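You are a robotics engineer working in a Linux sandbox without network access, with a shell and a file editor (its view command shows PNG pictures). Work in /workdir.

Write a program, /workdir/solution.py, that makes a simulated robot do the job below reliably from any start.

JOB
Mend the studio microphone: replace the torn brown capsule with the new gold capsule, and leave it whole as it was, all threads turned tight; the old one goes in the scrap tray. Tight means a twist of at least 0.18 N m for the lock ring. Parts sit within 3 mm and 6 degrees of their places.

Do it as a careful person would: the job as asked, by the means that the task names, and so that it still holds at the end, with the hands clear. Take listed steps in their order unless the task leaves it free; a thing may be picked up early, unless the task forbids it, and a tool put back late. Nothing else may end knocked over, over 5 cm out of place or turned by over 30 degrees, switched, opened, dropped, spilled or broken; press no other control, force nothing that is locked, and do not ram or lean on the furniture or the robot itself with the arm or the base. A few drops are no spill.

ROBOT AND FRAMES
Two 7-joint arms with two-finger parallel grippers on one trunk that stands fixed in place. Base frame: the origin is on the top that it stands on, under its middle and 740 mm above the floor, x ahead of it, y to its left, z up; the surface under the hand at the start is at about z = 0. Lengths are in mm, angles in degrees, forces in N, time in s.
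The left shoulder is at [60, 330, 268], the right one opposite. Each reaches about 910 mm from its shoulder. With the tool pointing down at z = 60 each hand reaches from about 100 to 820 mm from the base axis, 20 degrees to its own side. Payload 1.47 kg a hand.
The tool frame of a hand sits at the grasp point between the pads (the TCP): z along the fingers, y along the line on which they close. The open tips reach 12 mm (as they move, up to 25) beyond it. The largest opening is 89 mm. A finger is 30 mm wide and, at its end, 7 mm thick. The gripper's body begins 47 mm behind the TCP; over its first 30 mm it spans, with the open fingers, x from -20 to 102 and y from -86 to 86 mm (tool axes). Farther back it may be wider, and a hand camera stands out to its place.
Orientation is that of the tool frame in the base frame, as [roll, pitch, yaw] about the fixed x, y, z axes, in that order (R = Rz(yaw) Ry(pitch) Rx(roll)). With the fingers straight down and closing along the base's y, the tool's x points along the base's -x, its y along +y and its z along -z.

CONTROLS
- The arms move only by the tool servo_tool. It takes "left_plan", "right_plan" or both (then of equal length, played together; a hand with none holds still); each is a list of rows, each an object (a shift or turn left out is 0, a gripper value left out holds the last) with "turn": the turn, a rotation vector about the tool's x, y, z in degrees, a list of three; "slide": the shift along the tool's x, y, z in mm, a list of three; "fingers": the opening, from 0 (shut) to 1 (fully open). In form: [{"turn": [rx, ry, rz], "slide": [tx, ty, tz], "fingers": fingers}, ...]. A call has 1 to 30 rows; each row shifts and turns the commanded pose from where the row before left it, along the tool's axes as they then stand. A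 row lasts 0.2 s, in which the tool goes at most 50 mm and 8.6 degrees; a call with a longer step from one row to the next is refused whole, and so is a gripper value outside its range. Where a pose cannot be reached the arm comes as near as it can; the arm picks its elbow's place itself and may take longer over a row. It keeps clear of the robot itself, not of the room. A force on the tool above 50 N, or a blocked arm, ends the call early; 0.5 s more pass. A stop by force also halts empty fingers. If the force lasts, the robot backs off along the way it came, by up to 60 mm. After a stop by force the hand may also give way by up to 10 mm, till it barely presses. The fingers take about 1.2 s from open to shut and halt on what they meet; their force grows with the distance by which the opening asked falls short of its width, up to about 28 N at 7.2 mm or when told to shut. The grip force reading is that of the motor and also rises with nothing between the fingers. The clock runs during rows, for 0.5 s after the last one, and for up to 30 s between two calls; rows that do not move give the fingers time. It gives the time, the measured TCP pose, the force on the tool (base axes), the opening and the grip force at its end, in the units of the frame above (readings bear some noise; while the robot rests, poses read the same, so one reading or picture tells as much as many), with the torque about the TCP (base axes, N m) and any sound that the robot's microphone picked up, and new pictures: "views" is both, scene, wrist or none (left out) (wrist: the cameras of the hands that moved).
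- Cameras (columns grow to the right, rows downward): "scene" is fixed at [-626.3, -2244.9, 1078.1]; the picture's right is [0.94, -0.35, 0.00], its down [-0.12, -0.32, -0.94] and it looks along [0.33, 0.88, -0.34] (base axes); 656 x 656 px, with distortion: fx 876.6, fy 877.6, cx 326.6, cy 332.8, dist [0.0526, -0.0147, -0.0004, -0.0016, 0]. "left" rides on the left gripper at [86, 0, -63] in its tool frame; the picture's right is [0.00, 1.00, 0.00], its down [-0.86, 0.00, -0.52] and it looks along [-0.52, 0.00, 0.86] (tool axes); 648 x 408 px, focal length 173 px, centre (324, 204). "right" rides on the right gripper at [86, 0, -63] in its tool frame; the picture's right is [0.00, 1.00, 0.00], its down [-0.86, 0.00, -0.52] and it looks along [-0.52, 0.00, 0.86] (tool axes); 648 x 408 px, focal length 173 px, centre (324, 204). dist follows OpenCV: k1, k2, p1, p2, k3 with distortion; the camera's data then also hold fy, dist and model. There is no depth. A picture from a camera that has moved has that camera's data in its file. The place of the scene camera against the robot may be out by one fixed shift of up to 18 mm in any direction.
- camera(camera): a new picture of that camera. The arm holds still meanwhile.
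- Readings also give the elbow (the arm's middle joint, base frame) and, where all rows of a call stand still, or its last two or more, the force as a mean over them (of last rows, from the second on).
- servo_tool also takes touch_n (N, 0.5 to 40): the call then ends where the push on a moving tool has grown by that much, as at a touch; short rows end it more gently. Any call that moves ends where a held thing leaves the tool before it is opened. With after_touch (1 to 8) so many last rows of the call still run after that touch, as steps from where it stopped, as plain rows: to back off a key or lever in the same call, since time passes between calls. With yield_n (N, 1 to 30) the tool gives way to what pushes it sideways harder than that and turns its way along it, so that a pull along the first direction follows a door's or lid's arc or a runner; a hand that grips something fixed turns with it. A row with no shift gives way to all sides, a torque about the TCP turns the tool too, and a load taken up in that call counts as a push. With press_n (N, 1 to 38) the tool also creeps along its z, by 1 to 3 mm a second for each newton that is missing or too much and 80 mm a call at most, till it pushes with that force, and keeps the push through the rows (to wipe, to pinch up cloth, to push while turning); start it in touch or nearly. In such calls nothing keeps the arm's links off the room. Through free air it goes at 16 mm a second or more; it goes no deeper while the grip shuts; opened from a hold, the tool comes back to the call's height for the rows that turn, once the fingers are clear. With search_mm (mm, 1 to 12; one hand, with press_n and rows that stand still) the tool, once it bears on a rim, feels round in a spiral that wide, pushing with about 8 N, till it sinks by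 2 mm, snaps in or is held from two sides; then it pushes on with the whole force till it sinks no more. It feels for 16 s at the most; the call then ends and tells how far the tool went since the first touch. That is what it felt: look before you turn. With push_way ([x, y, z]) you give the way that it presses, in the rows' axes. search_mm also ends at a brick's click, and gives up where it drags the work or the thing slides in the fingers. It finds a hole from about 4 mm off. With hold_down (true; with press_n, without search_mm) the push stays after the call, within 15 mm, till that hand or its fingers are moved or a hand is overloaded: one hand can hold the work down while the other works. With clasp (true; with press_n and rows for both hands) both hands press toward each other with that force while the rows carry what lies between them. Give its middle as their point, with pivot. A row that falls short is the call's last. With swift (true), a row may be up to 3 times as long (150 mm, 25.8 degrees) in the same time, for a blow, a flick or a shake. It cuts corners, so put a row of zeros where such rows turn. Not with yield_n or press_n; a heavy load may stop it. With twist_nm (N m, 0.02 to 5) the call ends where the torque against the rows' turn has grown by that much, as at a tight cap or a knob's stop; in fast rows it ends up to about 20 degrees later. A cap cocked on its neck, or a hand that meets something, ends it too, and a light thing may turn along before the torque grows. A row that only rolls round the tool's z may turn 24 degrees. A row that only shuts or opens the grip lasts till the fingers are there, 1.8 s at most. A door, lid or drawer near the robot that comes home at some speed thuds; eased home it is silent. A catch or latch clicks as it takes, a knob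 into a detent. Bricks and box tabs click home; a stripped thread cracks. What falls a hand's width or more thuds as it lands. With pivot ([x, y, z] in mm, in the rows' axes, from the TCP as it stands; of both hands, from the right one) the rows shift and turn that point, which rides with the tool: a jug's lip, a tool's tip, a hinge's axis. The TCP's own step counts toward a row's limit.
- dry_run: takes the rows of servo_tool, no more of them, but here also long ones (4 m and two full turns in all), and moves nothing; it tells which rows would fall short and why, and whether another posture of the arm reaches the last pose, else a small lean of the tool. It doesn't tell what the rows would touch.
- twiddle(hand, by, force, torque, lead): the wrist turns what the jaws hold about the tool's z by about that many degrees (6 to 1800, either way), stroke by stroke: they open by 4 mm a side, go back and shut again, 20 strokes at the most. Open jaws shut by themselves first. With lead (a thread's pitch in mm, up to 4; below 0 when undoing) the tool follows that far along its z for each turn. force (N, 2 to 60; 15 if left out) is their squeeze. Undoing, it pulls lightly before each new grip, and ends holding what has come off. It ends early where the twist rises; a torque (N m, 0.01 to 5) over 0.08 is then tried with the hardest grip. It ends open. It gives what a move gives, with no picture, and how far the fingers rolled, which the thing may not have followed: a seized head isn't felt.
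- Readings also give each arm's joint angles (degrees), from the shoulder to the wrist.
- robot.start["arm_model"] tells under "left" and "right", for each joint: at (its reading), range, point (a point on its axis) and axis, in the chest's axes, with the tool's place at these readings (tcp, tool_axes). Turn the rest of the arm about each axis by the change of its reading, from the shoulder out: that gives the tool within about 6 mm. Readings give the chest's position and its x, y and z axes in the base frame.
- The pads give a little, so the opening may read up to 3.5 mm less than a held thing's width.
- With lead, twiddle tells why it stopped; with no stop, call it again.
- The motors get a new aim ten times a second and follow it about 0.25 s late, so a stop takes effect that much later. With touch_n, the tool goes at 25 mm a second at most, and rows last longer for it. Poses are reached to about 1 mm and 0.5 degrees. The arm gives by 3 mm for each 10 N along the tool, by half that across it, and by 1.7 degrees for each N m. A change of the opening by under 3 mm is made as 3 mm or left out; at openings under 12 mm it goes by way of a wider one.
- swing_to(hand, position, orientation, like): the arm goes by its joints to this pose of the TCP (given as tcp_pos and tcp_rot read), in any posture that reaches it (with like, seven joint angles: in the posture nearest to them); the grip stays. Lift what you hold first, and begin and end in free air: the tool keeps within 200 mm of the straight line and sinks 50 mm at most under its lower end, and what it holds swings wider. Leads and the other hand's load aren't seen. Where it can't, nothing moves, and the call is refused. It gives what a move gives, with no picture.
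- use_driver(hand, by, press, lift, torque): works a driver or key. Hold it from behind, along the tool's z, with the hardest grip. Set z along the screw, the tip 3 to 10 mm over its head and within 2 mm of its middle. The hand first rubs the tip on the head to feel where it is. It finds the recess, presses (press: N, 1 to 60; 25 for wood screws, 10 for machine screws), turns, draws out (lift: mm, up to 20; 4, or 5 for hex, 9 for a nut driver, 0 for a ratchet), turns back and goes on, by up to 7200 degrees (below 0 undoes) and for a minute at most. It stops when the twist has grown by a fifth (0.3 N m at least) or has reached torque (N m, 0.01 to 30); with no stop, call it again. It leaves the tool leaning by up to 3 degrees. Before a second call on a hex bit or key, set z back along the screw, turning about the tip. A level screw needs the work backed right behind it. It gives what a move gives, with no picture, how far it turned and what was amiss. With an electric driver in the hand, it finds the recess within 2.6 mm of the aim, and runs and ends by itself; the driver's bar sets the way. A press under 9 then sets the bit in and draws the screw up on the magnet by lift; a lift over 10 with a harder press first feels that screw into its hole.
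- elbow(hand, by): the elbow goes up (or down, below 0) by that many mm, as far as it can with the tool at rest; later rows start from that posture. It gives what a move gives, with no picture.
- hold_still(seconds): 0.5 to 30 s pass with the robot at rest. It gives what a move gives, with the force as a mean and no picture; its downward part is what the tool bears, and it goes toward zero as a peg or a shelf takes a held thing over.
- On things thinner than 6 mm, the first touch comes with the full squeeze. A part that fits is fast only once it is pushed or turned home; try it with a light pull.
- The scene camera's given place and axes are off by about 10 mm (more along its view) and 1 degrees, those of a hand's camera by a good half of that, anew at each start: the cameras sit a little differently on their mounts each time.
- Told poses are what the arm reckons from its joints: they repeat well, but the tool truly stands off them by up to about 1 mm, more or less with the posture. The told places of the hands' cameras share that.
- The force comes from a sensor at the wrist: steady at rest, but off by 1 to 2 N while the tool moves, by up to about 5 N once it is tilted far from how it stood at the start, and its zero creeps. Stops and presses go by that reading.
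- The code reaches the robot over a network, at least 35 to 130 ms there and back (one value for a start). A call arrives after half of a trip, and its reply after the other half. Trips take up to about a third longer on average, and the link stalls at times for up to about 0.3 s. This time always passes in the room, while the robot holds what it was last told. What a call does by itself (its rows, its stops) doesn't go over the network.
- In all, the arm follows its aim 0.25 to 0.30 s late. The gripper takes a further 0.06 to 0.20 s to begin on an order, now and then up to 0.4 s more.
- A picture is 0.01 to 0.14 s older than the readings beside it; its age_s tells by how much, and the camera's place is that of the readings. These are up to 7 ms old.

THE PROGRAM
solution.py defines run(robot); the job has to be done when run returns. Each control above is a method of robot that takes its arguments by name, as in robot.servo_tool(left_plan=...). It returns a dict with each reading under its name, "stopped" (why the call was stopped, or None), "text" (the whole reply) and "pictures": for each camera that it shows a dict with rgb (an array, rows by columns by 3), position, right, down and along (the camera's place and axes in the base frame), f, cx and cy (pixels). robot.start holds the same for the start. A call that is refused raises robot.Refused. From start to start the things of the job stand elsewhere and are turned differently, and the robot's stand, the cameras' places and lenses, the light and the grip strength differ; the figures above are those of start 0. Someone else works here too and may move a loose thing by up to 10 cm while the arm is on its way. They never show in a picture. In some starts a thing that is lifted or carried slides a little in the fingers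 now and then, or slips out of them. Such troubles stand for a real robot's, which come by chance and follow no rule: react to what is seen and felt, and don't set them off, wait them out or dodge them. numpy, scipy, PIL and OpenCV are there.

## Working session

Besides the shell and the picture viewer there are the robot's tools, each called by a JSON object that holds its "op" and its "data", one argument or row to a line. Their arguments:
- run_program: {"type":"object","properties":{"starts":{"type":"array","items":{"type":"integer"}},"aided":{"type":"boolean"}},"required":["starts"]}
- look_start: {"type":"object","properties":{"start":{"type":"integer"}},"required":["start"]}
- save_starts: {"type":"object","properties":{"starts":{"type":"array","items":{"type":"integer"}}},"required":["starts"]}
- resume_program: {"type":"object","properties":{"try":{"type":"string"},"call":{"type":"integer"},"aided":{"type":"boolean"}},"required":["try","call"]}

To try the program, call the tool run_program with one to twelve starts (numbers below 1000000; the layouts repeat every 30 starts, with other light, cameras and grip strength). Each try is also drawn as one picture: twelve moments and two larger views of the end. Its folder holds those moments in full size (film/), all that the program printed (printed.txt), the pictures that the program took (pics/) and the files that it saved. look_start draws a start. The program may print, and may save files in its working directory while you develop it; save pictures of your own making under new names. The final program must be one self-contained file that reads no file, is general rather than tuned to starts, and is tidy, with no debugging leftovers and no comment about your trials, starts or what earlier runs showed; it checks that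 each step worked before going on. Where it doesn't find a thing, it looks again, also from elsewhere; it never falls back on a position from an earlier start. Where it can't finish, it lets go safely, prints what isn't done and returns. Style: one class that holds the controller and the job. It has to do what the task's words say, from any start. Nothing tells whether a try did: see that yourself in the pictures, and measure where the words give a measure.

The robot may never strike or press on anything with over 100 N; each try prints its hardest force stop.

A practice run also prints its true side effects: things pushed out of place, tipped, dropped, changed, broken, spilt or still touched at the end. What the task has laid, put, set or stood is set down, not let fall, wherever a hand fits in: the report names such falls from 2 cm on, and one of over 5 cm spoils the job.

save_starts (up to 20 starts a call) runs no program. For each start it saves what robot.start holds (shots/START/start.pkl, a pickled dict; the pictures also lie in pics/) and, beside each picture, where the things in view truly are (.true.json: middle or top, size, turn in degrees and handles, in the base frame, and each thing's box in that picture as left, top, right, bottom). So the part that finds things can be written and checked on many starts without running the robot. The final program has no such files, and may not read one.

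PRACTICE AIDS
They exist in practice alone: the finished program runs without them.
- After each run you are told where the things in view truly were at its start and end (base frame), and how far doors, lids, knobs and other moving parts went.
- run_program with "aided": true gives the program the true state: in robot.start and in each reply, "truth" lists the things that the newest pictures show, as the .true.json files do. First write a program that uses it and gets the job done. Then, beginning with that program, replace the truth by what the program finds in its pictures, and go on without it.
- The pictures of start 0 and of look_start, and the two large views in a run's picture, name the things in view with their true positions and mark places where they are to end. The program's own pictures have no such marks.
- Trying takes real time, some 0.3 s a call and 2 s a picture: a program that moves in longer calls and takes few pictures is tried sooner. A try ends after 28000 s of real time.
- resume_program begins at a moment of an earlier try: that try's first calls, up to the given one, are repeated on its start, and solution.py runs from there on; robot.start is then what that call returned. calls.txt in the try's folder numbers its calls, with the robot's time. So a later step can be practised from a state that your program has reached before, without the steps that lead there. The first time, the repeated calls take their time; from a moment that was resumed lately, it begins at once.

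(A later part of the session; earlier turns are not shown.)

View /workdir/v/a.png

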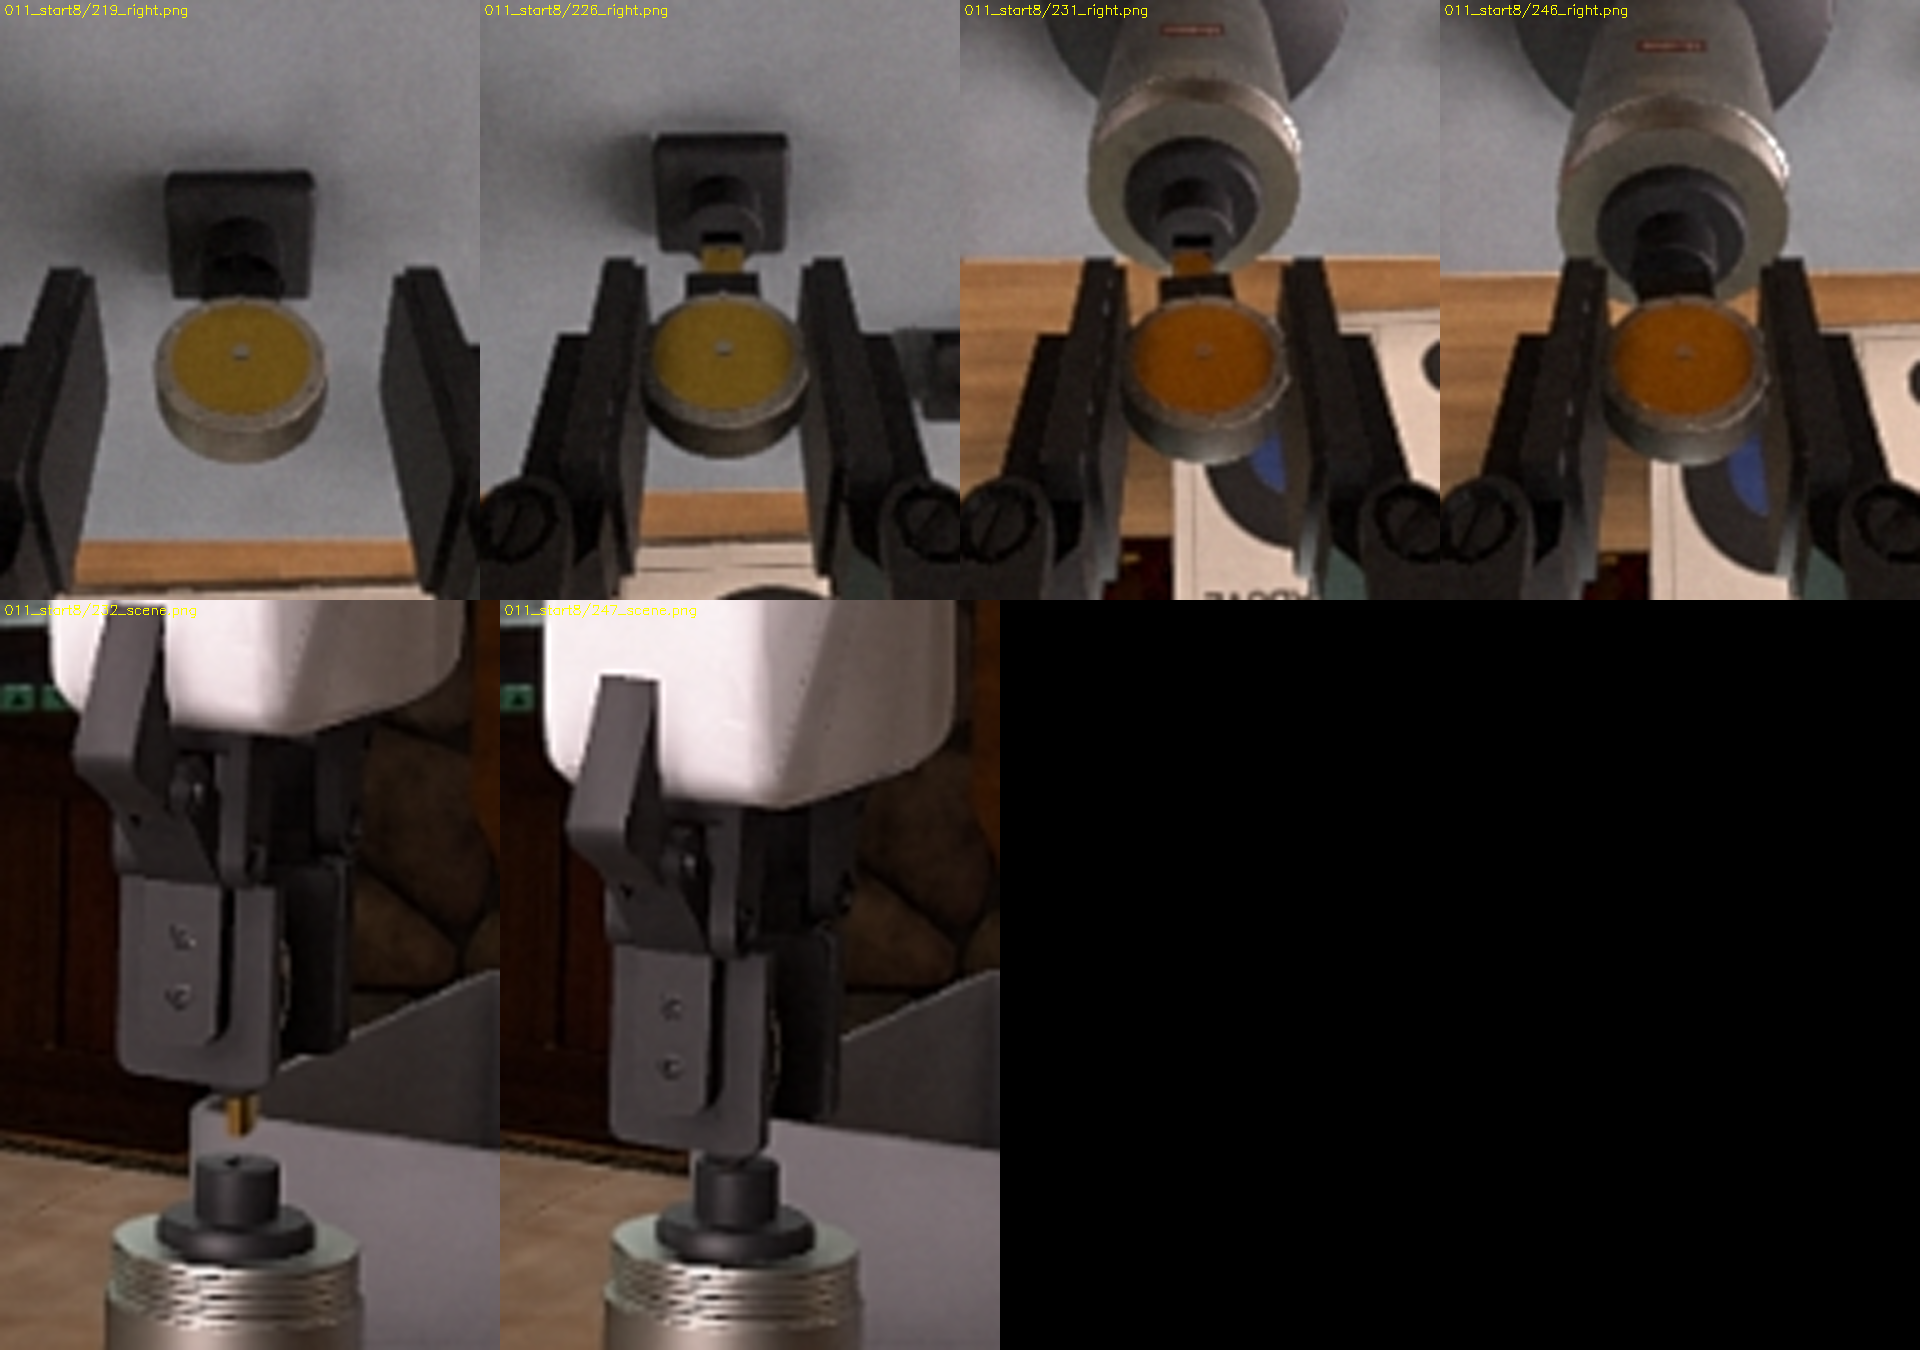

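{"op": "resume_program", "data": {
  "try": "runs/011_start8",
  "call": 205,
  "aided": true
}}

```text
start 8: the program ran to its end; ended at 270 s after 15 calls; force stops 0; side effects: none; picture: runs/012_start8/film.png
truly, at the start (base frame, mm): head basket middle [305.0, 80.0, 185.0], turned -90.0 degrees; windscreen middle [305.0, 80.0, 199.0], turned -90.0 degrees; new gold capsule middle [325.0, 210.0, 44.0], turned -90.0 degrees; lock ring middle [305.0, 80.0, 151.0], turned -90.0 degrees; mic scrap top [380.0, -110.0, 16.0], turned -90.0 degrees; microphone leaflet middle [577.0, 280.0, 133.0], turned -87.0 degrees; studio microphone middle [305.0, 80.0, 90.0], turned -90.0 degrees; scrap tray middle [380.0, -110.0, 23.0], turned -90.0 degrees; microphone board middle [305.0, 80.0, 16.0], turned -90.0 degrees
truly, at the end (base frame, mm): inner screen middle [210.0, 60.0, 40.0], turned -110.0 degrees; head basket middle [307.0, -50.0, 45.0], turned -90.0 degrees; windscreen middle [215.0, -130.0, 49.0], turned -89.0 degrees; new gold capsule middle [305.0, 82.0, 172.0], turned -85.0 degrees; lock ring middle [216.0, -29.0, 20.0], turned 57.0 degrees; torn brown capsule middle [382.0, -110.0, 20.0], turned -89.0 degrees; mic scrap top [380.0, -110.0, 16.0], turned -90.0 degrees; studio microphone middle [305.0, 80.0, 90.0], turned -90.0 degrees; microphone board middle [305.0, 80.0, 16.0], turned -90.0 degrees; scrap tray middle [380.0, -110.0, 23.0], turned -90.0 degrees; microphone leaflet middle [577.0, 280.0, 133.0], turned -87.0 degrees
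go t=257.7 r p=[313.9  86.  203.5] e=[1.4 0.7 1.3] r=[ 1.3 -1.1 -0.6] F=[7.7, 1.1, 22.7] M=[-0.01, -0.06, 0.0] w=27.2 g=27.4 q7=-119.5
     T inner screen [210.0, 60.0, 40.0] [37.0, 37.0, 56.0] -110.0 0 [12.0, 68.0]
     T head basket [307.0, -50.0, 45.0] [49.0, 49.0, 66.0] -90.0 0 [12.0, 78.0]
     T windscreen [215.0, -130.0, 49.0] [58.0, 58.0, 73.0] -89.0 0 [12.0, 85.0]
     T new gold capsule [311.0, 85.0, 189.0] [28.0, 8.0, 43.0] -87.0 20 [165.0, 212.0]
     T lock ring [216.0, -29.0, 20.0] [58.0, 58.0, 16.0] 57.0 0 [12.0, 28.0]
     T torn brown capsule [382.0, -110.0, 20.0] [28.0, 8.0, 43.0] -89.0 90 [16.0, 24.0]
     T studio microphone [305.0, 80.0, 90.0] [120.0, 120.0, 156.0] -90.0 0 [12.0, 168.0]
     T scrap tray [380.0, -110.0, 23.0] [100.0, 85.0, 22.0] -90.0 0 [12.0, 34.0]
go t=259.4 r p=[305.7  81.2 184.4] e=[ -6.8  -4.1 -14.8] r=[ 0.1  0.  -0.2] F=[0.1, 0.2, 0.1] M=[-0.03, 0.01, 0.01] w=27.2 g=28.2 q7=-119.3
     T new gold capsule [301.0, 80.0, 175.0] [28.0, 8.0, 43.0] -84.0 57 [159.0, 191.0]
go t=261.0 r p=[305.9  82.  182.7] e=[ -6.6  -3.3 -13.5] r=[ 0.1  0.1 -0.2] F=[-0.7, -0.4, 3.0] M=[-0.03, 0.04, 0.01] w=27.2 g=27.8 q7=-119.3
     T new gold capsule [301.0, 81.0, 175.0] [28.0, 8.0, 43.0] -84.0 57 [159.0, 191.0]
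go t=262.7 r p=[305.9  82.5 182.3] e=[ -6.6  -2.8 -10.9] r=[ 0.2  0.1 -0.1] F=[-2.4, -1.3, 7.0] M=[-0.05, 0.09, 0.01] w=27.2 g=27.7 q7=-119.3
     T new gold capsule [301.0, 82.0, 174.0] [28.0, 8.0, 43.0] -84.0 58 [159.0, 190.0]
go t=266.0 r p=[306.2  81.4 199.5] e=[ -6.3  -3.9 -15.7] r=[ 0.1  0.1 -0.2] F=[0.0, 0.3, -0.3] M=[-0.04, -0.01, -0.01] w=27.2 g=27.7 q7=-119.7
     T new gold capsule [302.0, 81.0, 192.0] [28.0, 8.0, 43.0] -84.0 58 [176.0, 207.0]
grip36 t=267.3 r p=[306.2  81.4 199.4] e=[ -6.3  -3.9 -15.8] r=[ 0.1  0.1 -0.2] F=[-0.1, 0.2, 0.0] M=[-0.04, -0.02, -0.01] w=36.1 g=0.0 q7=-119.7
     T new gold capsule [304.0, 78.0, 172.0] [28.0, 8.0, 43.0] -78.0 90 [168.0, 176.0]
grip0 t=268.8 r p=[306.3  81.3 200.4] e=[ -6.2  -4.  -14.8] r=[ 0.   0.  -0.2] F=[-0.1, -0.8, 2.9] M=[-0.05, 0.01, -0.01] w=0.0 g=21.8 q7=-119.6
go t=269.9 r p=[305.9  80.9 202.7] e=[0. 0. 0.] r=[ 0.   0.1 -0.2] F=[-0.1, -0.1, 0.3] M=[0.0, -0.02, 0.0] w=0.0 g=22.6 q7=-119.7 STOP stopped in row 4 (right hand): the held thing left the tool; the commanded pose is now the
     T new gold capsule [305.0, 82.0, 172.0] [28.0, 8.0, 43.0] -85.0 90 [168.0, 176.0]
```

```bash
cd /workdir && ls && ls dev runs && cat dev/base.py && cat dev/e8.py dev/e9.py
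```

```text
cams.py
dev
mont.py
pics
runs
shots
solution.py
start0
v
dev:
base.py
e1.py
e2.py
e3.py
e4.py
e5.py
e6.py
e7.py
e8.py
e9.py
kin.py

runs:
003_start8
004_start8
005_start8
006_start8
007_start8
008_start8
009_start8
010_start8
011_start8
012_start8
import numpy as np, cv2, pickle, json, time
from scipy.spatial.transform import Rotation as Ro
np.set_printoptions(precision=1,suppress=True,linewidth=200)
DOWN=np.diag([-1.,1.,-1.])
def Rz(a): return Ro.from_euler('z',a,degrees=True).as_matrix()
def Ry(a): return Ro.from_euler('y',a,degrees=True).as_matrix()
def Rx(a): return Ro.from_euler('x',a,degrees=True).as_matrix()
class B:
    def __init__(s,robot,h='right'):
        s.r=robot; s.last=robot.start; s.shots=[]; s.seen={}; s.h=h
        s.cmd={k:s.pose(k) for k in ('left','right')}
    def pose(s,h=None):
        h=h or s.h
        return np.array(s.last[h+'_tcp_pos'],float),Ro.from_euler('xyz',s.last[h+'_tcp_rot'],degrees=True).as_matrix()
    def log(s,tag,h):
        l=s.last; p,R=s.pose(h); E=R@DOWN
        e=Ro.from_matrix(E).as_euler('xyz',degrees=True)
        print(f"{tag} t={l['clock']} {h[0]} p={p} e={p-s.cmd[h][0]} r={e} F={l[h+'_ft_force']} M={l[h+'_moment']} w={l[h+'_gripper_width']} g={l[h+'_grasp_force']} q7={l[h+'_joint angles'][6]}"+(f" STOP {str(l['stopped'])[:90]}" if l['stopped'] else ''))
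        extra=[x for x in l['text'].split('\n') if not any(x.startswith(k) for k in ('clock','left_','right_','chest','left joints','right joints','stopped in'))]
        if extra: print('    |',' | '.join(extra))
    def call(s,name,tag='',h=None,sync=True,**k):
        h=h or s.h
        s.last=getattr(s.r,name)(**k)
        if sync: s.cmd[h]=s.pose(h)
        s.log(name+' '+tag,h); return s.last
    def rows(s,rows,tag='',h=None,**k):
        h=h or s.h
        s.last=s.r.servo_tool(**{h+'_plan':rows},**k)
        p,R=s.cmd[h]
        for r in rows:
            p=p+R@np.array(r.get('slide',[0,0,0])); R=R@Ro.from_rotvec(r.get('turn',[0,0,0]),degrees=True).as_matrix()
        s.cmd[h]=(p,R)
        if s.last['stopped'] or 'press_n' in k or 'yield_n' in k: s.cmd[h]=s.pose(h)
        s.log(tag,h); return s.last
    def go(s,p,R=None,step=40,turn=8,still=1,h=None,**k):
        h=h or s.h
        p0,R0=s.cmd[h]; R=R0 if R is None else R; p=np.array(p,float)
        rv=Ro.from_matrix(R0.T@R).as_rotvec(degrees=True)
        n=max(1,int(np.ceil(max(np.linalg.norm(p-p0)/step,np.linalg.norm(rv)/turn))))
        rows=[];Rc=R0
        for i in range(n):
            rows.append({'turn':list(map(float,rv/n)),'slide':list(map(float,Rc.T@(p-p0)/n))});Rc=Rc@Ro.from_rotvec(rv/n,degrees=True).as_matrix()
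        rows+=[{}]*still
        for i in range(0,len(rows),30):
            r=s.rows(rows[i:i+30],'go',h,**k)
            if r['stopped']: break
        return r
    def by(s,d,step=5,h=None,**k):
        return s.go(s.cmd[h or s.h][0]+d,None,step,h=h,**k)
    def grip(s,w,h=None):
        return s.rows([{'fingers':float(np.clip(w/89.,0,1))}],f'grip{w}',h)
    def snap(s,cam=None):
        cam=cam or s.h
        r=s.r.camera(camera=cam)
        s.shots.append({'cam':cam,'pic':r['pictures'][cam],'last':{k:v for k,v in s.last.items() if k!='pictures'},'truth':r.get('truth')})
        for x in r.get('truth',[]):
            if x.get('name') not in('microphone leaflet','microphone board','mic scrap'):
                d=(x.get('centre'),x.get('size'),x.get('yaw'),x.get('tilt'),x.get('foot_top_z'))
                if s.seen.get(x['name'])!=d and 'shirt' not in x['name']: print('     T',x['name'],*d)
                s.seen[x['name']]=d
        return r
    def T(s,n): return np.array(s.seen[n][0][:2]+[0.])
    def save(s): pickle.dump(s.shots,open('shots.pkl','wb'))
Z=lambda z:np.array([0,0,float(z)])
def run(robot):
    b=B(robot); M=np.array([305,80,0.])
    try:
        T=M+[75,-190,0]
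        R=Ry(45)@DOWN
        b.go(T+[25,0,250],DOWN)
        b.go(T+[25,0,150],R)
        b.go(T+[15,0,60],R); b.by(Z(-25),step=2,touch_n=2,still=0); b.snap(); b.snap('scene')
        b.grip(36); b.snap()
        b.go(T+[25,0,150],R); b.go(T+[0,0,270],DOWN); b.grip(50)
        C=M+[20,130,0]
        b.go(C+Z(270)); b.go(C+Z(120)); b.snap()
        b.go(C+Z(63),step=20); b.snap(); b.grip(0)
        for i in range(5): 
            r=b.by(Z(3),step=1,still=2)
        b.snap()
        b.go(C+Z(250),step=30); b.go(M+Z(250)); b.go(M+Z(214),step=10); b.snap(); b.snap('scene')
        for i in range(12):
            r=b.by(Z(-2),step=1,still=2)
            if r['right_ft_force'][2]>25: break
        b.snap(); b.snap('scene')
    finally: b.save()
def run(robot):
    b=B(robot); M=np.array([305,80,0.])
    try:
        for i in range(4):
            r=b.by(Z(-3),step=1,still=2); b.snap('scene')
        b.by(Z(22),step=2,still=2); b.snap('scene')
        b.grip(36); b.snap('scene')
        b.grip(0)
        r=b.by(Z(3),step=1,still=2); b.snap('scene')
    finally: b.save()
```

```bash
cd /workdir && cat runs/011_start8/calls.txt | tail -60; cat runs/011_start8/printed.txt | tail -80; cat mont.py
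```

```text
146 189.0 s camera
147 190.8 s servo_tool
148 190.9 s camera
149 192.7 s servo_tool
150 192.8 s camera
151 194.6 s servo_tool
152 194.7 s camera
153 196.5 s servo_tool
154 196.5 s camera
155 198.3 s servo_tool
156 198.4 s camera
157 200.2 s servo_tool
158 200.3 s camera
159 202.1 s servo_tool
160 202.1 s camera
161 203.4 s servo_tool
162 203.4 s camera
163 203.5 s camera
164 205.7 s servo_tool
165 207.7 s servo_tool
166 209.1 s servo_tool
167 211.6 s servo_tool
168 211.7 s camera
169 211.8 s camera
170 213.0 s servo_tool
171 213.0 s camera
172 214.4 s servo_tool
173 216.4 s servo_tool
174 217.7 s servo_tool
175 220.3 s servo_tool
176 221.9 s servo_tool
177 221.9 s camera
178 223.3 s servo_tool
179 223.4 s camera
180 224.8 s servo_tool
181 226.4 s servo_tool
182 228.0 s servo_tool
183 229.6 s servo_tool
184 231.2 s servo_tool
185 232.8 s servo_tool
186 232.9 s camera
187 234.9 s servo_tool
188 237.3 s servo_tool
189 238.9 s servo_tool
190 239.0 s camera
191 239.0 s camera
192 240.5 s servo_tool
193 241.9 s servo_tool
194 243.3 s servo_tool
195 244.7 s servo_tool
196 246.1 s servo_tool
197 247.5 s servo_tool
198 248.9 s servo_tool
199 250.3 s servo_tool
200 251.7 s servo_tool
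201 253.1 s servo_tool
202 254.5 s servo_tool
203 255.9 s servo_tool
204 256.0 s camera
205 256.1 s camera
go t=205.7 r p=[ 405.3 -110.7  250.5] e=[ 0.3 -0.7  0.5] r=[-0.2 -0.1 -0. ] F=[0.0, 0.2, 0.0] M=[-0.02, -0.01, 0.0] w=27.7 g=27.6 q7=-148.2
go t=207.7 r p=[ 405.5 -110.6  150.3] e=[ 0.5 -0.6  0.3] r=[-0.  45.   0.2] F=[-0.3, -0.7, -0.7] M=[0.06, 0.02, -0.06] w=27.7 g=28.0 q7=-161.1
go t=209.1 r p=[ 395.1 -110.2   60. ] e=[ 0.1 -0.2 -0. ] r=[ 0.  44.9  0.2] F=[-0.3, -0.9, -0.6] M=[0.07, 0.01, -0.08] w=27.7 g=28.0 q7=-164.3
go t=211.6 r p=[ 395.5 -110.4   45. ] e=[0. 0. 0.] r=[ 0.  44.9  0.2] F=[-0.4, -0.5, -0.8] M=[0.04, 0.02, -0.04] w=27.7 g=27.9 q7=-164.6 STOP stopped in row 10 (right hand): the force on the tool changed by as much as was asked; the
     T inner screen [210.0, 60.0, 40.0] [37.0, 37.0, 56.0] -110.0 0 [12.0, 68.0]
     T head basket [307.0, -50.0, 45.0] [49.0, 49.0, 66.0] -90.0 0 [12.0, 78.0]
     T windscreen [215.0, -130.0, 49.0] [58.0, 58.0, 73.0] -89.0 0 [12.0, 85.0]
     T new gold capsule [325.0, 210.0, 44.0] [28.0, 8.0, 43.0] -90.0 0 [22.0, 65.0]
     T lock ring [216.0, -29.0, 20.0] [58.0, 58.0, 16.0] 57.0 0 [12.0, 28.0]
     T torn brown capsule [381.0, -110.0, 32.0] [28.0, 8.0, 43.0] -89.0 47 [14.0, 49.0]
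     T scrap tray [380.0, -110.0, 23.0] [100.0, 85.0, 22.0] -90.0 0 [12.0, 34.0]
     T studio microphone [305.0, 80.0, 90.0] [120.0, 120.0, 156.0] -90.0 0 [12.0, 168.0]
grip36 t=213.0 r p=[ 395.5 -110.4   45.1] e=[0.  0.  0.1] r=[ 0.  44.9  0.2] F=[-0.2, -0.6, -0.6] M=[0.04, 0.03, -0.04] w=36.1 g=0.0 q7=-164.6
     T torn brown capsule [382.0, -110.0, 20.0] [28.0, 8.0, 43.0] -89.0 90 [16.0, 24.0]
go t=214.4 r p=[ 405.  -110.4  150.2] e=[-0.  -0.4  0.2] r=[-0.3 45.  -0.6] F=[-0.3, -0.5, -0.5] M=[0.04, 0.01, -0.04] w=36.1 g=0.0 q7=-160.6
go t=216.4 r p=[ 379.6 -109.4  270.3] e=[-0.4  0.6  0.3] r=[ 0.1  0.  -0.2] F=[0.0, 0.1, 0.3] M=[-0.01, 0.0, 0.0] w=36.1 g=0.1 q7=-147.0
grip50 t=217.7 r p=[ 379.7 -109.3  270.3] e=[-0.3  0.7  0.3] r=[ 0.1  0.1 -0.2] F=[0.2, 0.1, 0.3] M=[-0.02, 0.03, 0.0] w=50.1 g=0.1 q7=-147.0
go t=220.3 r p=[325.7 211.1 269.7] e=[ 0.7  1.1 -0.3] r=[ 0.1  0.1 -0.2] F=[0.3, 0.2, 0.5] M=[-0.03, 0.03, 0.01] w=50.1 g=0.1 q7=-110.8
go t=221.9 r p=[326.  210.1 118.9] e=[ 1.   0.1 -1.1] r=[ 0.1  0.1 -0.2] F=[0.2, 0.3, 0.4] M=[-0.04, 0.03, 0.01] w=50.1 g=0.0 q7=-108.5
go t=223.3 r p=[326.7 210.2  61.9] e=[ 1.7  0.2 -1.1] r=[ 0.1  0.1 -0.2] F=[-0.2, 0.1, 0.4] M=[-0.02, -0.03, 0.0] w=50.1 g=0.0 q7=-107.2
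grip0 t=224.8 r p=[326.6 210.2  63. ] e=[ 1.6  0.2 -0. ] r=[ 0.1  0.1 -0.2] F=[-0.1, 0.2, 0.3] M=[-0.02, -0.02, 0.0] w=27.7 g=28.2 q7=-107.2
go t=226.4 r p=[326.7 210.2  66. ] e=[ 1.7  0.2 -0. ] r=[ 0.1  0.1 -0.2] F=[-0.1, 0.1, 0.0] M=[-0.03, -0.02, 0.0] w=27.7 g=27.9 q7=-107.3
go t=228.0 r p=[326.4 210.3  68.6] e=[ 1.4  0.3 -0.4] r=[ 0.1  0.1 -0.2] F=[0.0, -0.1, -0.2] M=[-0.05, -0.01, 0.0] w=27.7 g=28.2 q7=-107.3
go t=229.6 r p=[326.2 210.2  71.8] e=[ 1.2  0.2 -0.2] r=[ 0.1  0.1 -0.2] F=[0.1, 0.2, 0.0] M=[-0.03, 0.01, 0.0] w=27.7 g=28.1 q7=-107.4
go t=231.2 r p=[326.5 210.3  74.9] e=[ 1.5  0.3 -0.1] r=[ 0.1  0.1 -0.2] F=[0.2, 0.2, 0.0] M=[-0.02, 0.02, 0.0] w=27.7 g=28.2 q7=-107.4
go t=232.8 r p=[326.3 210.2  77.8] e=[ 1.3  0.2 -0.2] r=[ 0.1  0.1 -0.2] F=[0.0, 0.1, -0.1] M=[-0.01, 0.0, -0.01] w=27.7 g=27.7 q7=-107.5
     T new gold capsule [325.0, 210.0, 58.0] [28.0, 8.0, 43.0] -90.0 0 [37.0, 80.0]
go t=234.9 r p=[326.  211.  250.4] e=[1.  1.  0.4] r=[ 0.1  0.1 -0.2] F=[0.1, 0.2, 0.0] M=[-0.03, 0.01, 0.0] w=27.7 g=28.3 q7=-109.9
go t=237.3 r p=[305.7  81.  249.7] e=[ 0.7  1.  -0.3] r=[ 0.1  0.1 -0.2] F=[0.1, 0.4, 0.1] M=[-0.06, 0.01, -0.01] w=27.7 g=27.8 q7=-120.4
go t=238.9 r p=[305.4  81.8 214.3] e=[0.4 1.8 0.3] r=[ 0.1  0.1 -0.2] F=[0.0, 0.1, 0.1] M=[-0.01, -0.01, 0.0] w=27.7 g=27.5 q7=-119.9
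     T new gold capsule [304.0, 81.0, 196.0] [28.0, 8.0, 43.0] -90.0 5 [173.0, 218.0]
go t=240.5 r p=[305.7  81.8 211.8] e=[ 0.7  1.8 -0.2] r=[ 0.1  0.1 -0.2] F=[0.0, 0.3, 0.2] M=[-0.04, -0.01, 0.0] w=27.7 g=28.1 q7=-119.8
go t=241.9 r p=[305.4  81.8 209.9] e=[ 0.4  1.8 -0.1] r=[ 0.1  0.1 -0.2] F=[0.1, 0.2, 0.2] M=[-0.04, 0.01, 0.0] w=27.7 g=27.9 q7=-119.8
go t=243.3 r p=[306.2  81.5 207.8] e=[ 1.2  1.5 -0.2] r=[ 0.1  0.1 -0.2] F=[0.1, 0.2, 0.0] M=[-0.03, 0.01, 0.01] w=27.7 g=28.5 q7=-119.8
go t=244.7 r p=[306.2  81.5 205.6] e=[ 1.2  1.5 -0.4] r=[ 0.1  0.1 -0.2] F=[0.1, 0.4, 0.1] M=[0.01, 0.0, 0.01] w=27.7 g=28.0 q7=-119.8
go t=246.1 r p=[306.2  81.5 204.5] e=[1.2 1.5 0.5] r=[ 0.1  0.1 -0.2] F=[0.1, 0.2, 0.0] M=[-0.02, 0.01, 0.0] w=27.7 g=27.9 q7=-119.8
go t=247.5 r p=[306.3  81.2 202.3] e=[1.3 1.2 0.3] r=[ 0.1  0.1 -0.2] F=[0.3, -0.5, -0.1] M=[0.02, -0.01, 0.0] w=27.7 g=27.7 q7=-119.7
go t=248.9 r p=[306.5  81.4 201.2] e=[1.5 1.4 1.2] r=[ 0.2  0.  -0.2] F=[0.0, -0.9, 2.8] M=[0.04, 0.01, 0.0] w=27.7 g=27.7 q7=-119.8
go t=250.3 r p=[306.6  81.4 201. ] e=[1.6 1.4 3. ] r=[ 0.2  0.  -0.2] F=[-0.8, -2.6, 6.6] M=[0.0, 0.05, 0.0] w=27.7 g=27.5 q7=-119.8
go t=251.7 r p=[306.5  81.2 200.5] e=[1.5 1.2 4.5] r=[ 0.3 -0.1 -0.2] F=[0.0, -1.9, 8.7] M=[0.01, 0.04, 0.01] w=27.7 g=27.9 q7=-119.8
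go t=253.1 r p=[306.8  81.4 200.3] e=[1.8 1.4 6.3] r=[ 0.2 -0.1 -0.3] F=[-0.6, -5.0, 11.7] M=[-0.09, 0.07, 0.01] w=27.7 g=28.2 q7=-119.6
go t=254.5 r p=[306.8  81.4 200.2] e=[1.8 1.4 8.2] r=[ 0.3 -0.1 -0.2] F=[-1.3, -5.0, 14.8] M=[-0.07, 0.12, 0.01] w=27.7 g=27.8 q7=-119.7
go t=255.9 r p=[307.   81.5 200. ] e=[ 2.   1.5 10. ] r=[ 0.3 -0.2 -0.2] F=[-2.4, -6.0, 18.0] M=[-0.11, 0.07, 0.01] w=27.7 g=28.0 q7=-119.7
     T new gold capsule [305.0, 81.0, 182.0] [28.0, 8.0, 43.0] -90.0 4 [159.0, 204.0]
import sys,cv2,numpy as np
def mont(files,out,cols=3,scale=1.0,crop=None):
    ims=[]
    for f in files:
        im=cv2.imread(f)
        if crop: im=im[crop[1]:crop[3],crop[0]:crop[2]]
        im=cv2.resize(im,None,fx=scale,fy=scale,interpolation=cv2.INTER_CUBIC if scale>1 else cv2.INTER_AREA)
        cv2.putText(im,'/'.join(f.split('/')[-3::2]),(4,14),0,0.45,(0,255,255),1)
        ims.append(im)
    h=max(i.shape[0] for i in ims);w=max(i.shape[1] for i in ims)
    rows=(len(ims)+cols-1)//cols
    M=np.zeros((rows*h,cols*w,3),np.uint8)
    for k,i in enumerate(ims):
        M[k//cols*h:k//cols*h+i.shape[0],k%cols*w:k%cols*w+i.shape[1]]=i
    cv2.imwrite(out,M)
if __name__=='__main__':
    out=sys.argv[1];cols=int(sys.argv[2]);scale=float(sys.argv[3])
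    a=sys.argv[4:];crop=None
    if a[0].startswith('c='): crop=list(map(int,a[0][2:].split(',')));a=a[1:]
    mont(a,out,cols,scale,crop)
```

```bash
cd /workdir && ls runs/011_start8/pics runs/012_start8/pics; cat runs/012_start8/printed.txt; cat dev/e7.py; cat runs/010_start8/printed.txt | tail -60
```

```text
runs/011_start8/pics:
202_scene.json
202_scene.png
207_right.json
207_right.png
208_scene.json
208_scene.png
210_right.json
210_right.png
216_right.json
216_right.png
219_right.json
219_right.png
226_right.json
226_right.png
231_right.json
231_right.png
232_scene.json
232_scene.png
246_right.json
246_right.png
247_scene.json
247_scene.png

runs/012_start8/pics:
250_scene.json
250_scene.png
252_scene.json
252_scene.png
254_scene.json
254_scene.png
256_scene.json
256_scene.png
258_scene.json
258_scene.png
260_scene.json
260_scene.png
262_scene.json
262_scene.png
265_scene.json
265_scene.png
go t=257.7 r p=[313.9  86.  203.5] e=[1.4 0.7 1.3] r=[ 1.3 -1.1 -0.6] F=[7.7, 1.1, 22.7] M=[-0.01, -0.06, 0.0] w=27.2 g=27.4 q7=-119.5
     T inner screen [210.0, 60.0, 40.0] [37.0, 37.0, 56.0] -110.0 0 [12.0, 68.0]
     T head basket [307.0, -50.0, 45.0] [49.0, 49.0, 66.0] -90.0 0 [12.0, 78.0]
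     T windscreen [215.0, -130.0, 49.0] [58.0, 58.0, 73.0] -89.0 0 [12.0, 85.0]
     T new gold capsule [311.0, 85.0, 189.0] [28.0, 8.0, 43.0] -87.0 20 [165.0, 212.0]
     T lock ring [216.0, -29.0, 20.0] [58.0, 58.0, 16.0] 57.0 0 [12.0, 28.0]
     T torn brown capsule [382.0, -110.0, 20.0] [28.0, 8.0, 43.0] -89.0 90 [16.0, 24.0]
     T studio microphone [305.0, 80.0, 90.0] [120.0, 120.0, 156.0] -90.0 0 [12.0, 168.0]
     T scrap tray [380.0, -110.0, 23.0] [100.0, 85.0, 22.0] -90.0 0 [12.0, 34.0]
go t=259.4 r p=[305.7  81.2 184.4] e=[ -6.8  -4.1 -14.8] r=[ 0.1  0.  -0.2] F=[0.1, 0.2, 0.1] M=[-0.03, 0.01, 0.01] w=27.2 g=28.2 q7=-119.3
     T new gold capsule [301.0, 80.0, 175.0] [28.0, 8.0, 43.0] -84.0 57 [159.0, 191.0]
go t=261.0 r p=[305.9  82.  182.7] e=[ -6.6  -3.3 -13.5] r=[ 0.1  0.1 -0.2] F=[-0.7, -0.4, 3.0] M=[-0.03, 0.04, 0.01] w=27.2 g=27.8 q7=-119.3
     T new gold capsule [301.0, 81.0, 175.0] [28.0, 8.0, 43.0] -84.0 57 [159.0, 191.0]
go t=262.7 r p=[305.9  82.5 182.3] e=[ -6.6  -2.8 -10.9] r=[ 0.2  0.1 -0.1] F=[-2.4, -1.3, 7.0] M=[-0.05, 0.09, 0.01] w=27.2 g=27.7 q7=-119.3
     T new gold capsule [301.0, 82.0, 174.0] [28.0, 8.0, 43.0] -84.0 58 [159.0, 190.0]
go t=266.0 r p=[306.2  81.4 199.5] e=[ -6.3  -3.9 -15.7] r=[ 0.1  0.1 -0.2] F=[0.0, 0.3, -0.3] M=[-0.04, -0.01, -0.01] w=27.2 g=27.7 q7=-119.7
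     T new gold capsule [302.0, 81.0, 192.0] [28.0, 8.0, 43.0] -84.0 58 [176.0, 207.0]
grip36 t=267.3 r p=[306.2  81.4 199.4] e=[ -6.3  -3.9 -15.8] r=[ 0.1  0.1 -0.2] F=[-0.1, 0.2, 0.0] M=[-0.04, -0.02, -0.01] w=36.1 g=0.0 q7=-119.7
     T new gold capsule [304.0, 78.0, 172.0] [28.0, 8.0, 43.0] -78.0 90 [168.0, 176.0]
grip0 t=268.8 r p=[306.3  81.3 200.4] e=[ -6.2  -4.  -14.8] r=[ 0.   0.  -0.2] F=[-0.1, -0.8, 2.9] M=[-0.05, 0.01, -0.01] w=0.0 g=21.8 q7=-119.6
go t=269.9 r p=[305.9  80.9 202.7] e=[0. 0. 0.] r=[ 0.   0.1 -0.2] F=[-0.1, -0.1, 0.3] M=[0.0, -0.02, 0.0] w=0.0 g=22.6 q7=-119.7 STOP stopped in row 4 (right hand): the held thing left the tool; the commanded pose is now the
     T new gold capsule [305.0, 82.0, 172.0] [28.0, 8.0, 43.0] -85.0 90 [168.0, 176.0]
def run(robot):
    b=B(robot); M=np.array([305,80,0.])
    try:
        b.go(M+Z(200),DOWN,step=20); b.grip(0)
        for i in range(3): b.by(Z(3),step=1.5,still=2)
        b.go(M+Z(290),step=15); b.snap(); b.snap('scene')
        S=M+[-95,-20,0]
        b.go(S+Z(290)); b.go(S+Z(75),Rz(-20)@DOWN); b.by(Z(-20),step=2,touch_n=3,still=0); b.snap()
        b.grip(55); b.go(S+Z(270),DOWN)
        b.go(M+Z(240)); b.snap(); b.snap('scene')
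        b.go(M+Z(200),step=20); b.snap(); b.grip(0); b.snap()
        for i in range(8): 
            r=b.by(Z(4),step=1,still=2); b.snap('scene')
        b.go(M+Z(250),step=10); b.snap(); b.snap('scene')
    finally: b.save()
go t=165.5 r p=[305.1  79.1 200.1] e=[ 0.1 -0.9  0.1] r=[-0.  -0.1  0. ] F=[-0.1, 0.0, 0.2] M=[-0.01, -0.03, 0.0] w=59.6 g=0.1 q7=-120.1
grip0 t=166.9 r p=[304.9  79.4 200.2] e=[-0.1 -0.6  0.2] r=[ 0.1 -0.1  0. ] F=[-0.1, 0.2, 0.5] M=[-0.03, -0.03, 0.0] w=36.7 g=27.5 q7=-120.0
go t=168.3 r p=[304.8  79.4 202.9] e=[-0.2 -0.6 -0.1] r=[-0.  -0.1  0. ] F=[0.0, 0.3, 0.1] M=[-0.05, 0.0, 0.0] w=36.7 g=27.8 q7=-120.1
go t=169.7 r p=[305.   79.6 206.2] e=[-0.  -0.4  0.2] r=[-0.  -0.1  0. ] F=[0.1, 0.1, -0.1] M=[-0.01, 0.01, 0.0] w=36.7 g=27.9 q7=-120.1
go t=171.2 r p=[304.7  79.3 209.2] e=[-0.3 -0.7  0.2] r=[-0.  -0.1  0. ] F=[-0.2, 0.1, -0.2] M=[-0.02, -0.03, 0.0] w=36.7 g=28.0 q7=-120.2
go t=173.2 r p=[305.   79.1 290.2] e=[-0.  -0.9  0.2] r=[-0.  -0.1  0. ] F=[-0.2, 0.1, -0.1] M=[-0.02, -0.03, 0.0] w=36.7 g=28.1 q7=-121.0
     T inner screen [305.0, 79.0, 270.0] [37.0, 37.0, 56.0] -90.0 0 [242.0, 298.0]
     T head basket [307.0, -50.0, 45.0] [49.0, 49.0, 66.0] -90.0 0 [12.0, 78.0]
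     T windscreen [215.0, -130.0, 49.0] [58.0, 58.0, 73.0] -89.0 0 [12.0, 85.0]
     T new gold capsule [325.0, 210.0, 44.0] [28.0, 8.0, 43.0] -90.0 0 [22.0, 65.0]
     T lock ring [216.0, -29.0, 20.0] [58.0, 58.0, 16.0] 57.0 0 [12.0, 28.0]
     T torn brown capsule [305.0, 80.0, 181.0] [28.0, 8.0, 43.0] -90.0 0 [159.0, 202.0]
     T studio microphone [305.0, 80.0, 90.0] [120.0, 120.0, 156.0] -90.0 0 [12.0, 168.0]
     T scrap tray [380.0, -110.0, 23.0] [100.0, 85.0, 22.0] -90.0 0 [12.0, 34.0]
go t=174.7 r p=[209.8  59.8 289.8] e=[-0.2 -0.2 -0.2] r=[-0.  -0.1  0. ] F=[0.0, 0.1, 0.0] M=[-0.01, 0.0, -0.01] w=36.7 g=27.4 q7=-114.9
go t=176.7 r p=[209.5  60.   74.8] e=[-0.5 -0.  -0.2] r=[  0.1  -0.2 -20. ] F=[-0.1, 0.2, 0.2] M=[-0.02, -0.02, 0.0] w=36.7 g=27.9 q7=-87.8
go t=179.2 r p=[209.6  60.1  60.2] e=[0. 0. 0.] r=[  0.1  -0.2 -20. ] F=[0.0, 0.0, 0.9] M=[-0.06, 0.02, 0.01] w=36.7 g=28.2 q7=-86.4 STOP stopped in row 10 (right hand): the force on the tool changed by as much as was asked; the
     T inner screen [210.0, 60.0, 40.0] [37.0, 37.0, 56.0] -110.0 0 [12.0, 68.0]
grip55 t=180.5 r p=[209.6  60.1  60.1] e=[ 0.   0.  -0.1] r=[  0.1  -0.2 -20. ] F=[-0.2, 0.2, 0.3] M=[-0.03, -0.03, 0.0] w=54.9 g=0.0 q7=-86.4
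go t=182.5 r p=[211.2  59.1 270.4] e=[ 1.2 -0.9  0.4] r=[ 0.2  0.5 -0.3] F=[-0.1, 0.0, 0.1] M=[-0.01, -0.02, 0.0] w=54.9 g=0.1 q7=-115.6
go t=184.1 r p=[306.3  79.3 240.2] e=[ 1.3 -0.7  0.2] r=[ 0.2  0.3 -0.2] F=[-0.3, 0.0, 0.2] M=[0.0, -0.04, 0.0] w=54.9 g=0.1 q7=-120.8
go t=185.4 r p=[305.5  79.5 199.9] e=[ 0.5 -0.5 -0.1] r=[ 0.2  0.3 -0.2] F=[-0.1, 0.0, 0.1] M=[0.0, -0.01, 0.0] w=54.9 g=0.0 q7=-120.1
grip0 t=187.1 r p=[305.5  79.6 200.2] e=[ 0.5 -0.4  0.2] r=[ 0.2  0.3 -0.2] F=[0.2, 0.7, 0.5] M=[-0.03, 0.01, 0.0] w=27.7 g=27.2 q7=-120.1
go t=189.0 r p=[305.5  79.5 200.2] e=[ 0.5 -0.5 -3.8] r=[ 0.2  0.3 -0.3] F=[2.2, 3.8, -7.6] M=[0.06, -0.04, -0.04] w=27.7 g=27.7 q7=-120.1
go t=190.8 r p=[305.   79.  200.2] e=[ 0.  -1.  -7.8] r=[ 0.2  0.5 -0.3] F=[1.7, 4.1, -13.3] M=[0.2, -0.04, -0.04] w=27.7 g=27.5 q7=-120.3
     T torn brown capsule [304.0, 79.0, 181.0] [28.0, 8.0, 43.0] -90.0 0 [160.0, 203.0]
     T studio microphone [305.0, 79.0, 90.0] [120.0, 120.0, 156.0] -90.0 0 [12.0, 169.0]
go t=192.7 r p=[305.7  79.3 212.1] e=[ 0.7 -0.7  0.1] r=[ 0.2  0.3 -0.2] F=[0.1, 0.1, -0.1] M=[-0.01, 0.01, 0.0] w=27.7 g=28.1 q7=-120.4
    | heard: pop
     T torn brown capsule [305.0, 79.0, 193.0] [28.0, 8.0, 43.0] -90.0 1 [171.0, 214.0]
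     T studio microphone [305.0, 80.0, 90.0] [120.0, 120.0, 156.0] -90.0 0 [12.0, 168.0]
go t=194.6 r p=[305.7  79.2 215.7] e=[ 0.7 -0.8 -0.3] r=[ 0.2  0.3 -0.3] F=[0.1, 0.1, 0.1] M=[-0.02, 0.02, 0.0] w=27.7 g=27.9 q7=-120.4
     T torn brown capsule [305.0, 79.0, 196.0] [28.0, 8.0, 43.0] -90.0 1 [174.0, 218.0]
go t=196.5 r p=[306.1  79.2 219.9] e=[ 1.1 -0.8 -0.1] r=[ 0.2  0.3 -0.3] F=[0.0, 0.2, 0.0] M=[-0.02, 0.0, 0.0] w=27.7 g=27.8 q7=-120.5
     T torn brown capsule [305.0, 79.0, 200.0] [28.0, 8.0, 43.0] -90.0 1 [179.0, 222.0]
go t=198.3 r p=[305.9  79.3 223.7] e=[ 0.9 -0.7 -0.3] r=[ 0.2  0.3 -0.3] F=[0.1, -0.1, -0.1] M=[0.01, 0.02, 0.0] w=27.7 g=28.0 q7=-120.6
     T torn brown capsule [305.0, 79.0, 204.0] [28.0, 8.0, 43.0] -90.0 1 [182.0, 226.0]
go t=200.2 r p=[306.1  79.2 228. ] e=[ 1.1 -0.8  0. ] r=[ 0.2  0.3 -0.3] F=[0.3, -0.1, 0.0] M=[0.01, 0.04, 0.0] w=27.7 g=28.1 q7=-120.6
     T torn brown capsule [305.0, 79.0, 209.0] [28.0, 8.0, 43.0] -90.0 1 [187.0, 230.0]
go t=202.1 r p=[306.   79.3 231.9] e=[ 1.  -0.7 -0.1] r=[ 0.2  0.3 -0.3] F=[0.1, 0.1, 0.0] M=[0.0, 0.02, 0.0] w=27.7 g=27.9 q7=-120.7
     T torn brown capsule [305.0, 79.0, 212.0] [28.0, 8.0, 43.0] -90.0 1 [191.0, 234.0]
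go t=203.4 r p=[306.1  79.6 249.8] e=[ 1.1 -0.4 -0.2] r=[ 0.2  0.3 -0.3] F=[-0.1, 0.0, -0.1] M=[0.0, -0.02, -0.01] w=27.7 g=28.2 q7=-120.8
     T torn brown capsule [305.0, 80.0, 230.0] [28.0, 8.0, 43.0] -90.0 1 [209.0, 252.0]
```

View /workdir/start0/pics/000_right.png

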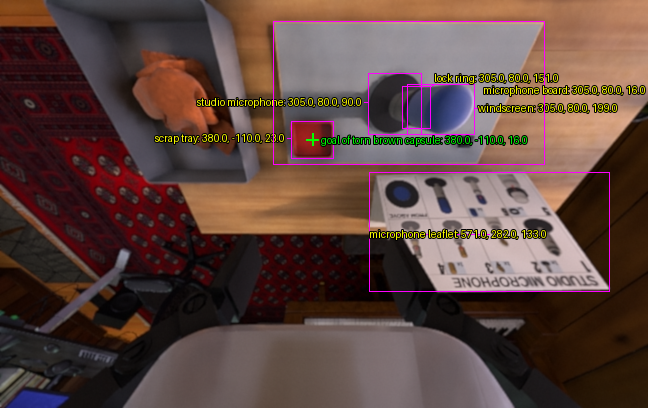

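```bash
cd /workdir && python mont.py v/a.png 2 3 c=220,160,430,340 runs/011_start8/pics/216_right.png runs/011_start8/pics/219_right.png runs/011_start8/pics/231_right.png runs/011_start8/pics/246_right.png
```

```text
(no output)
```

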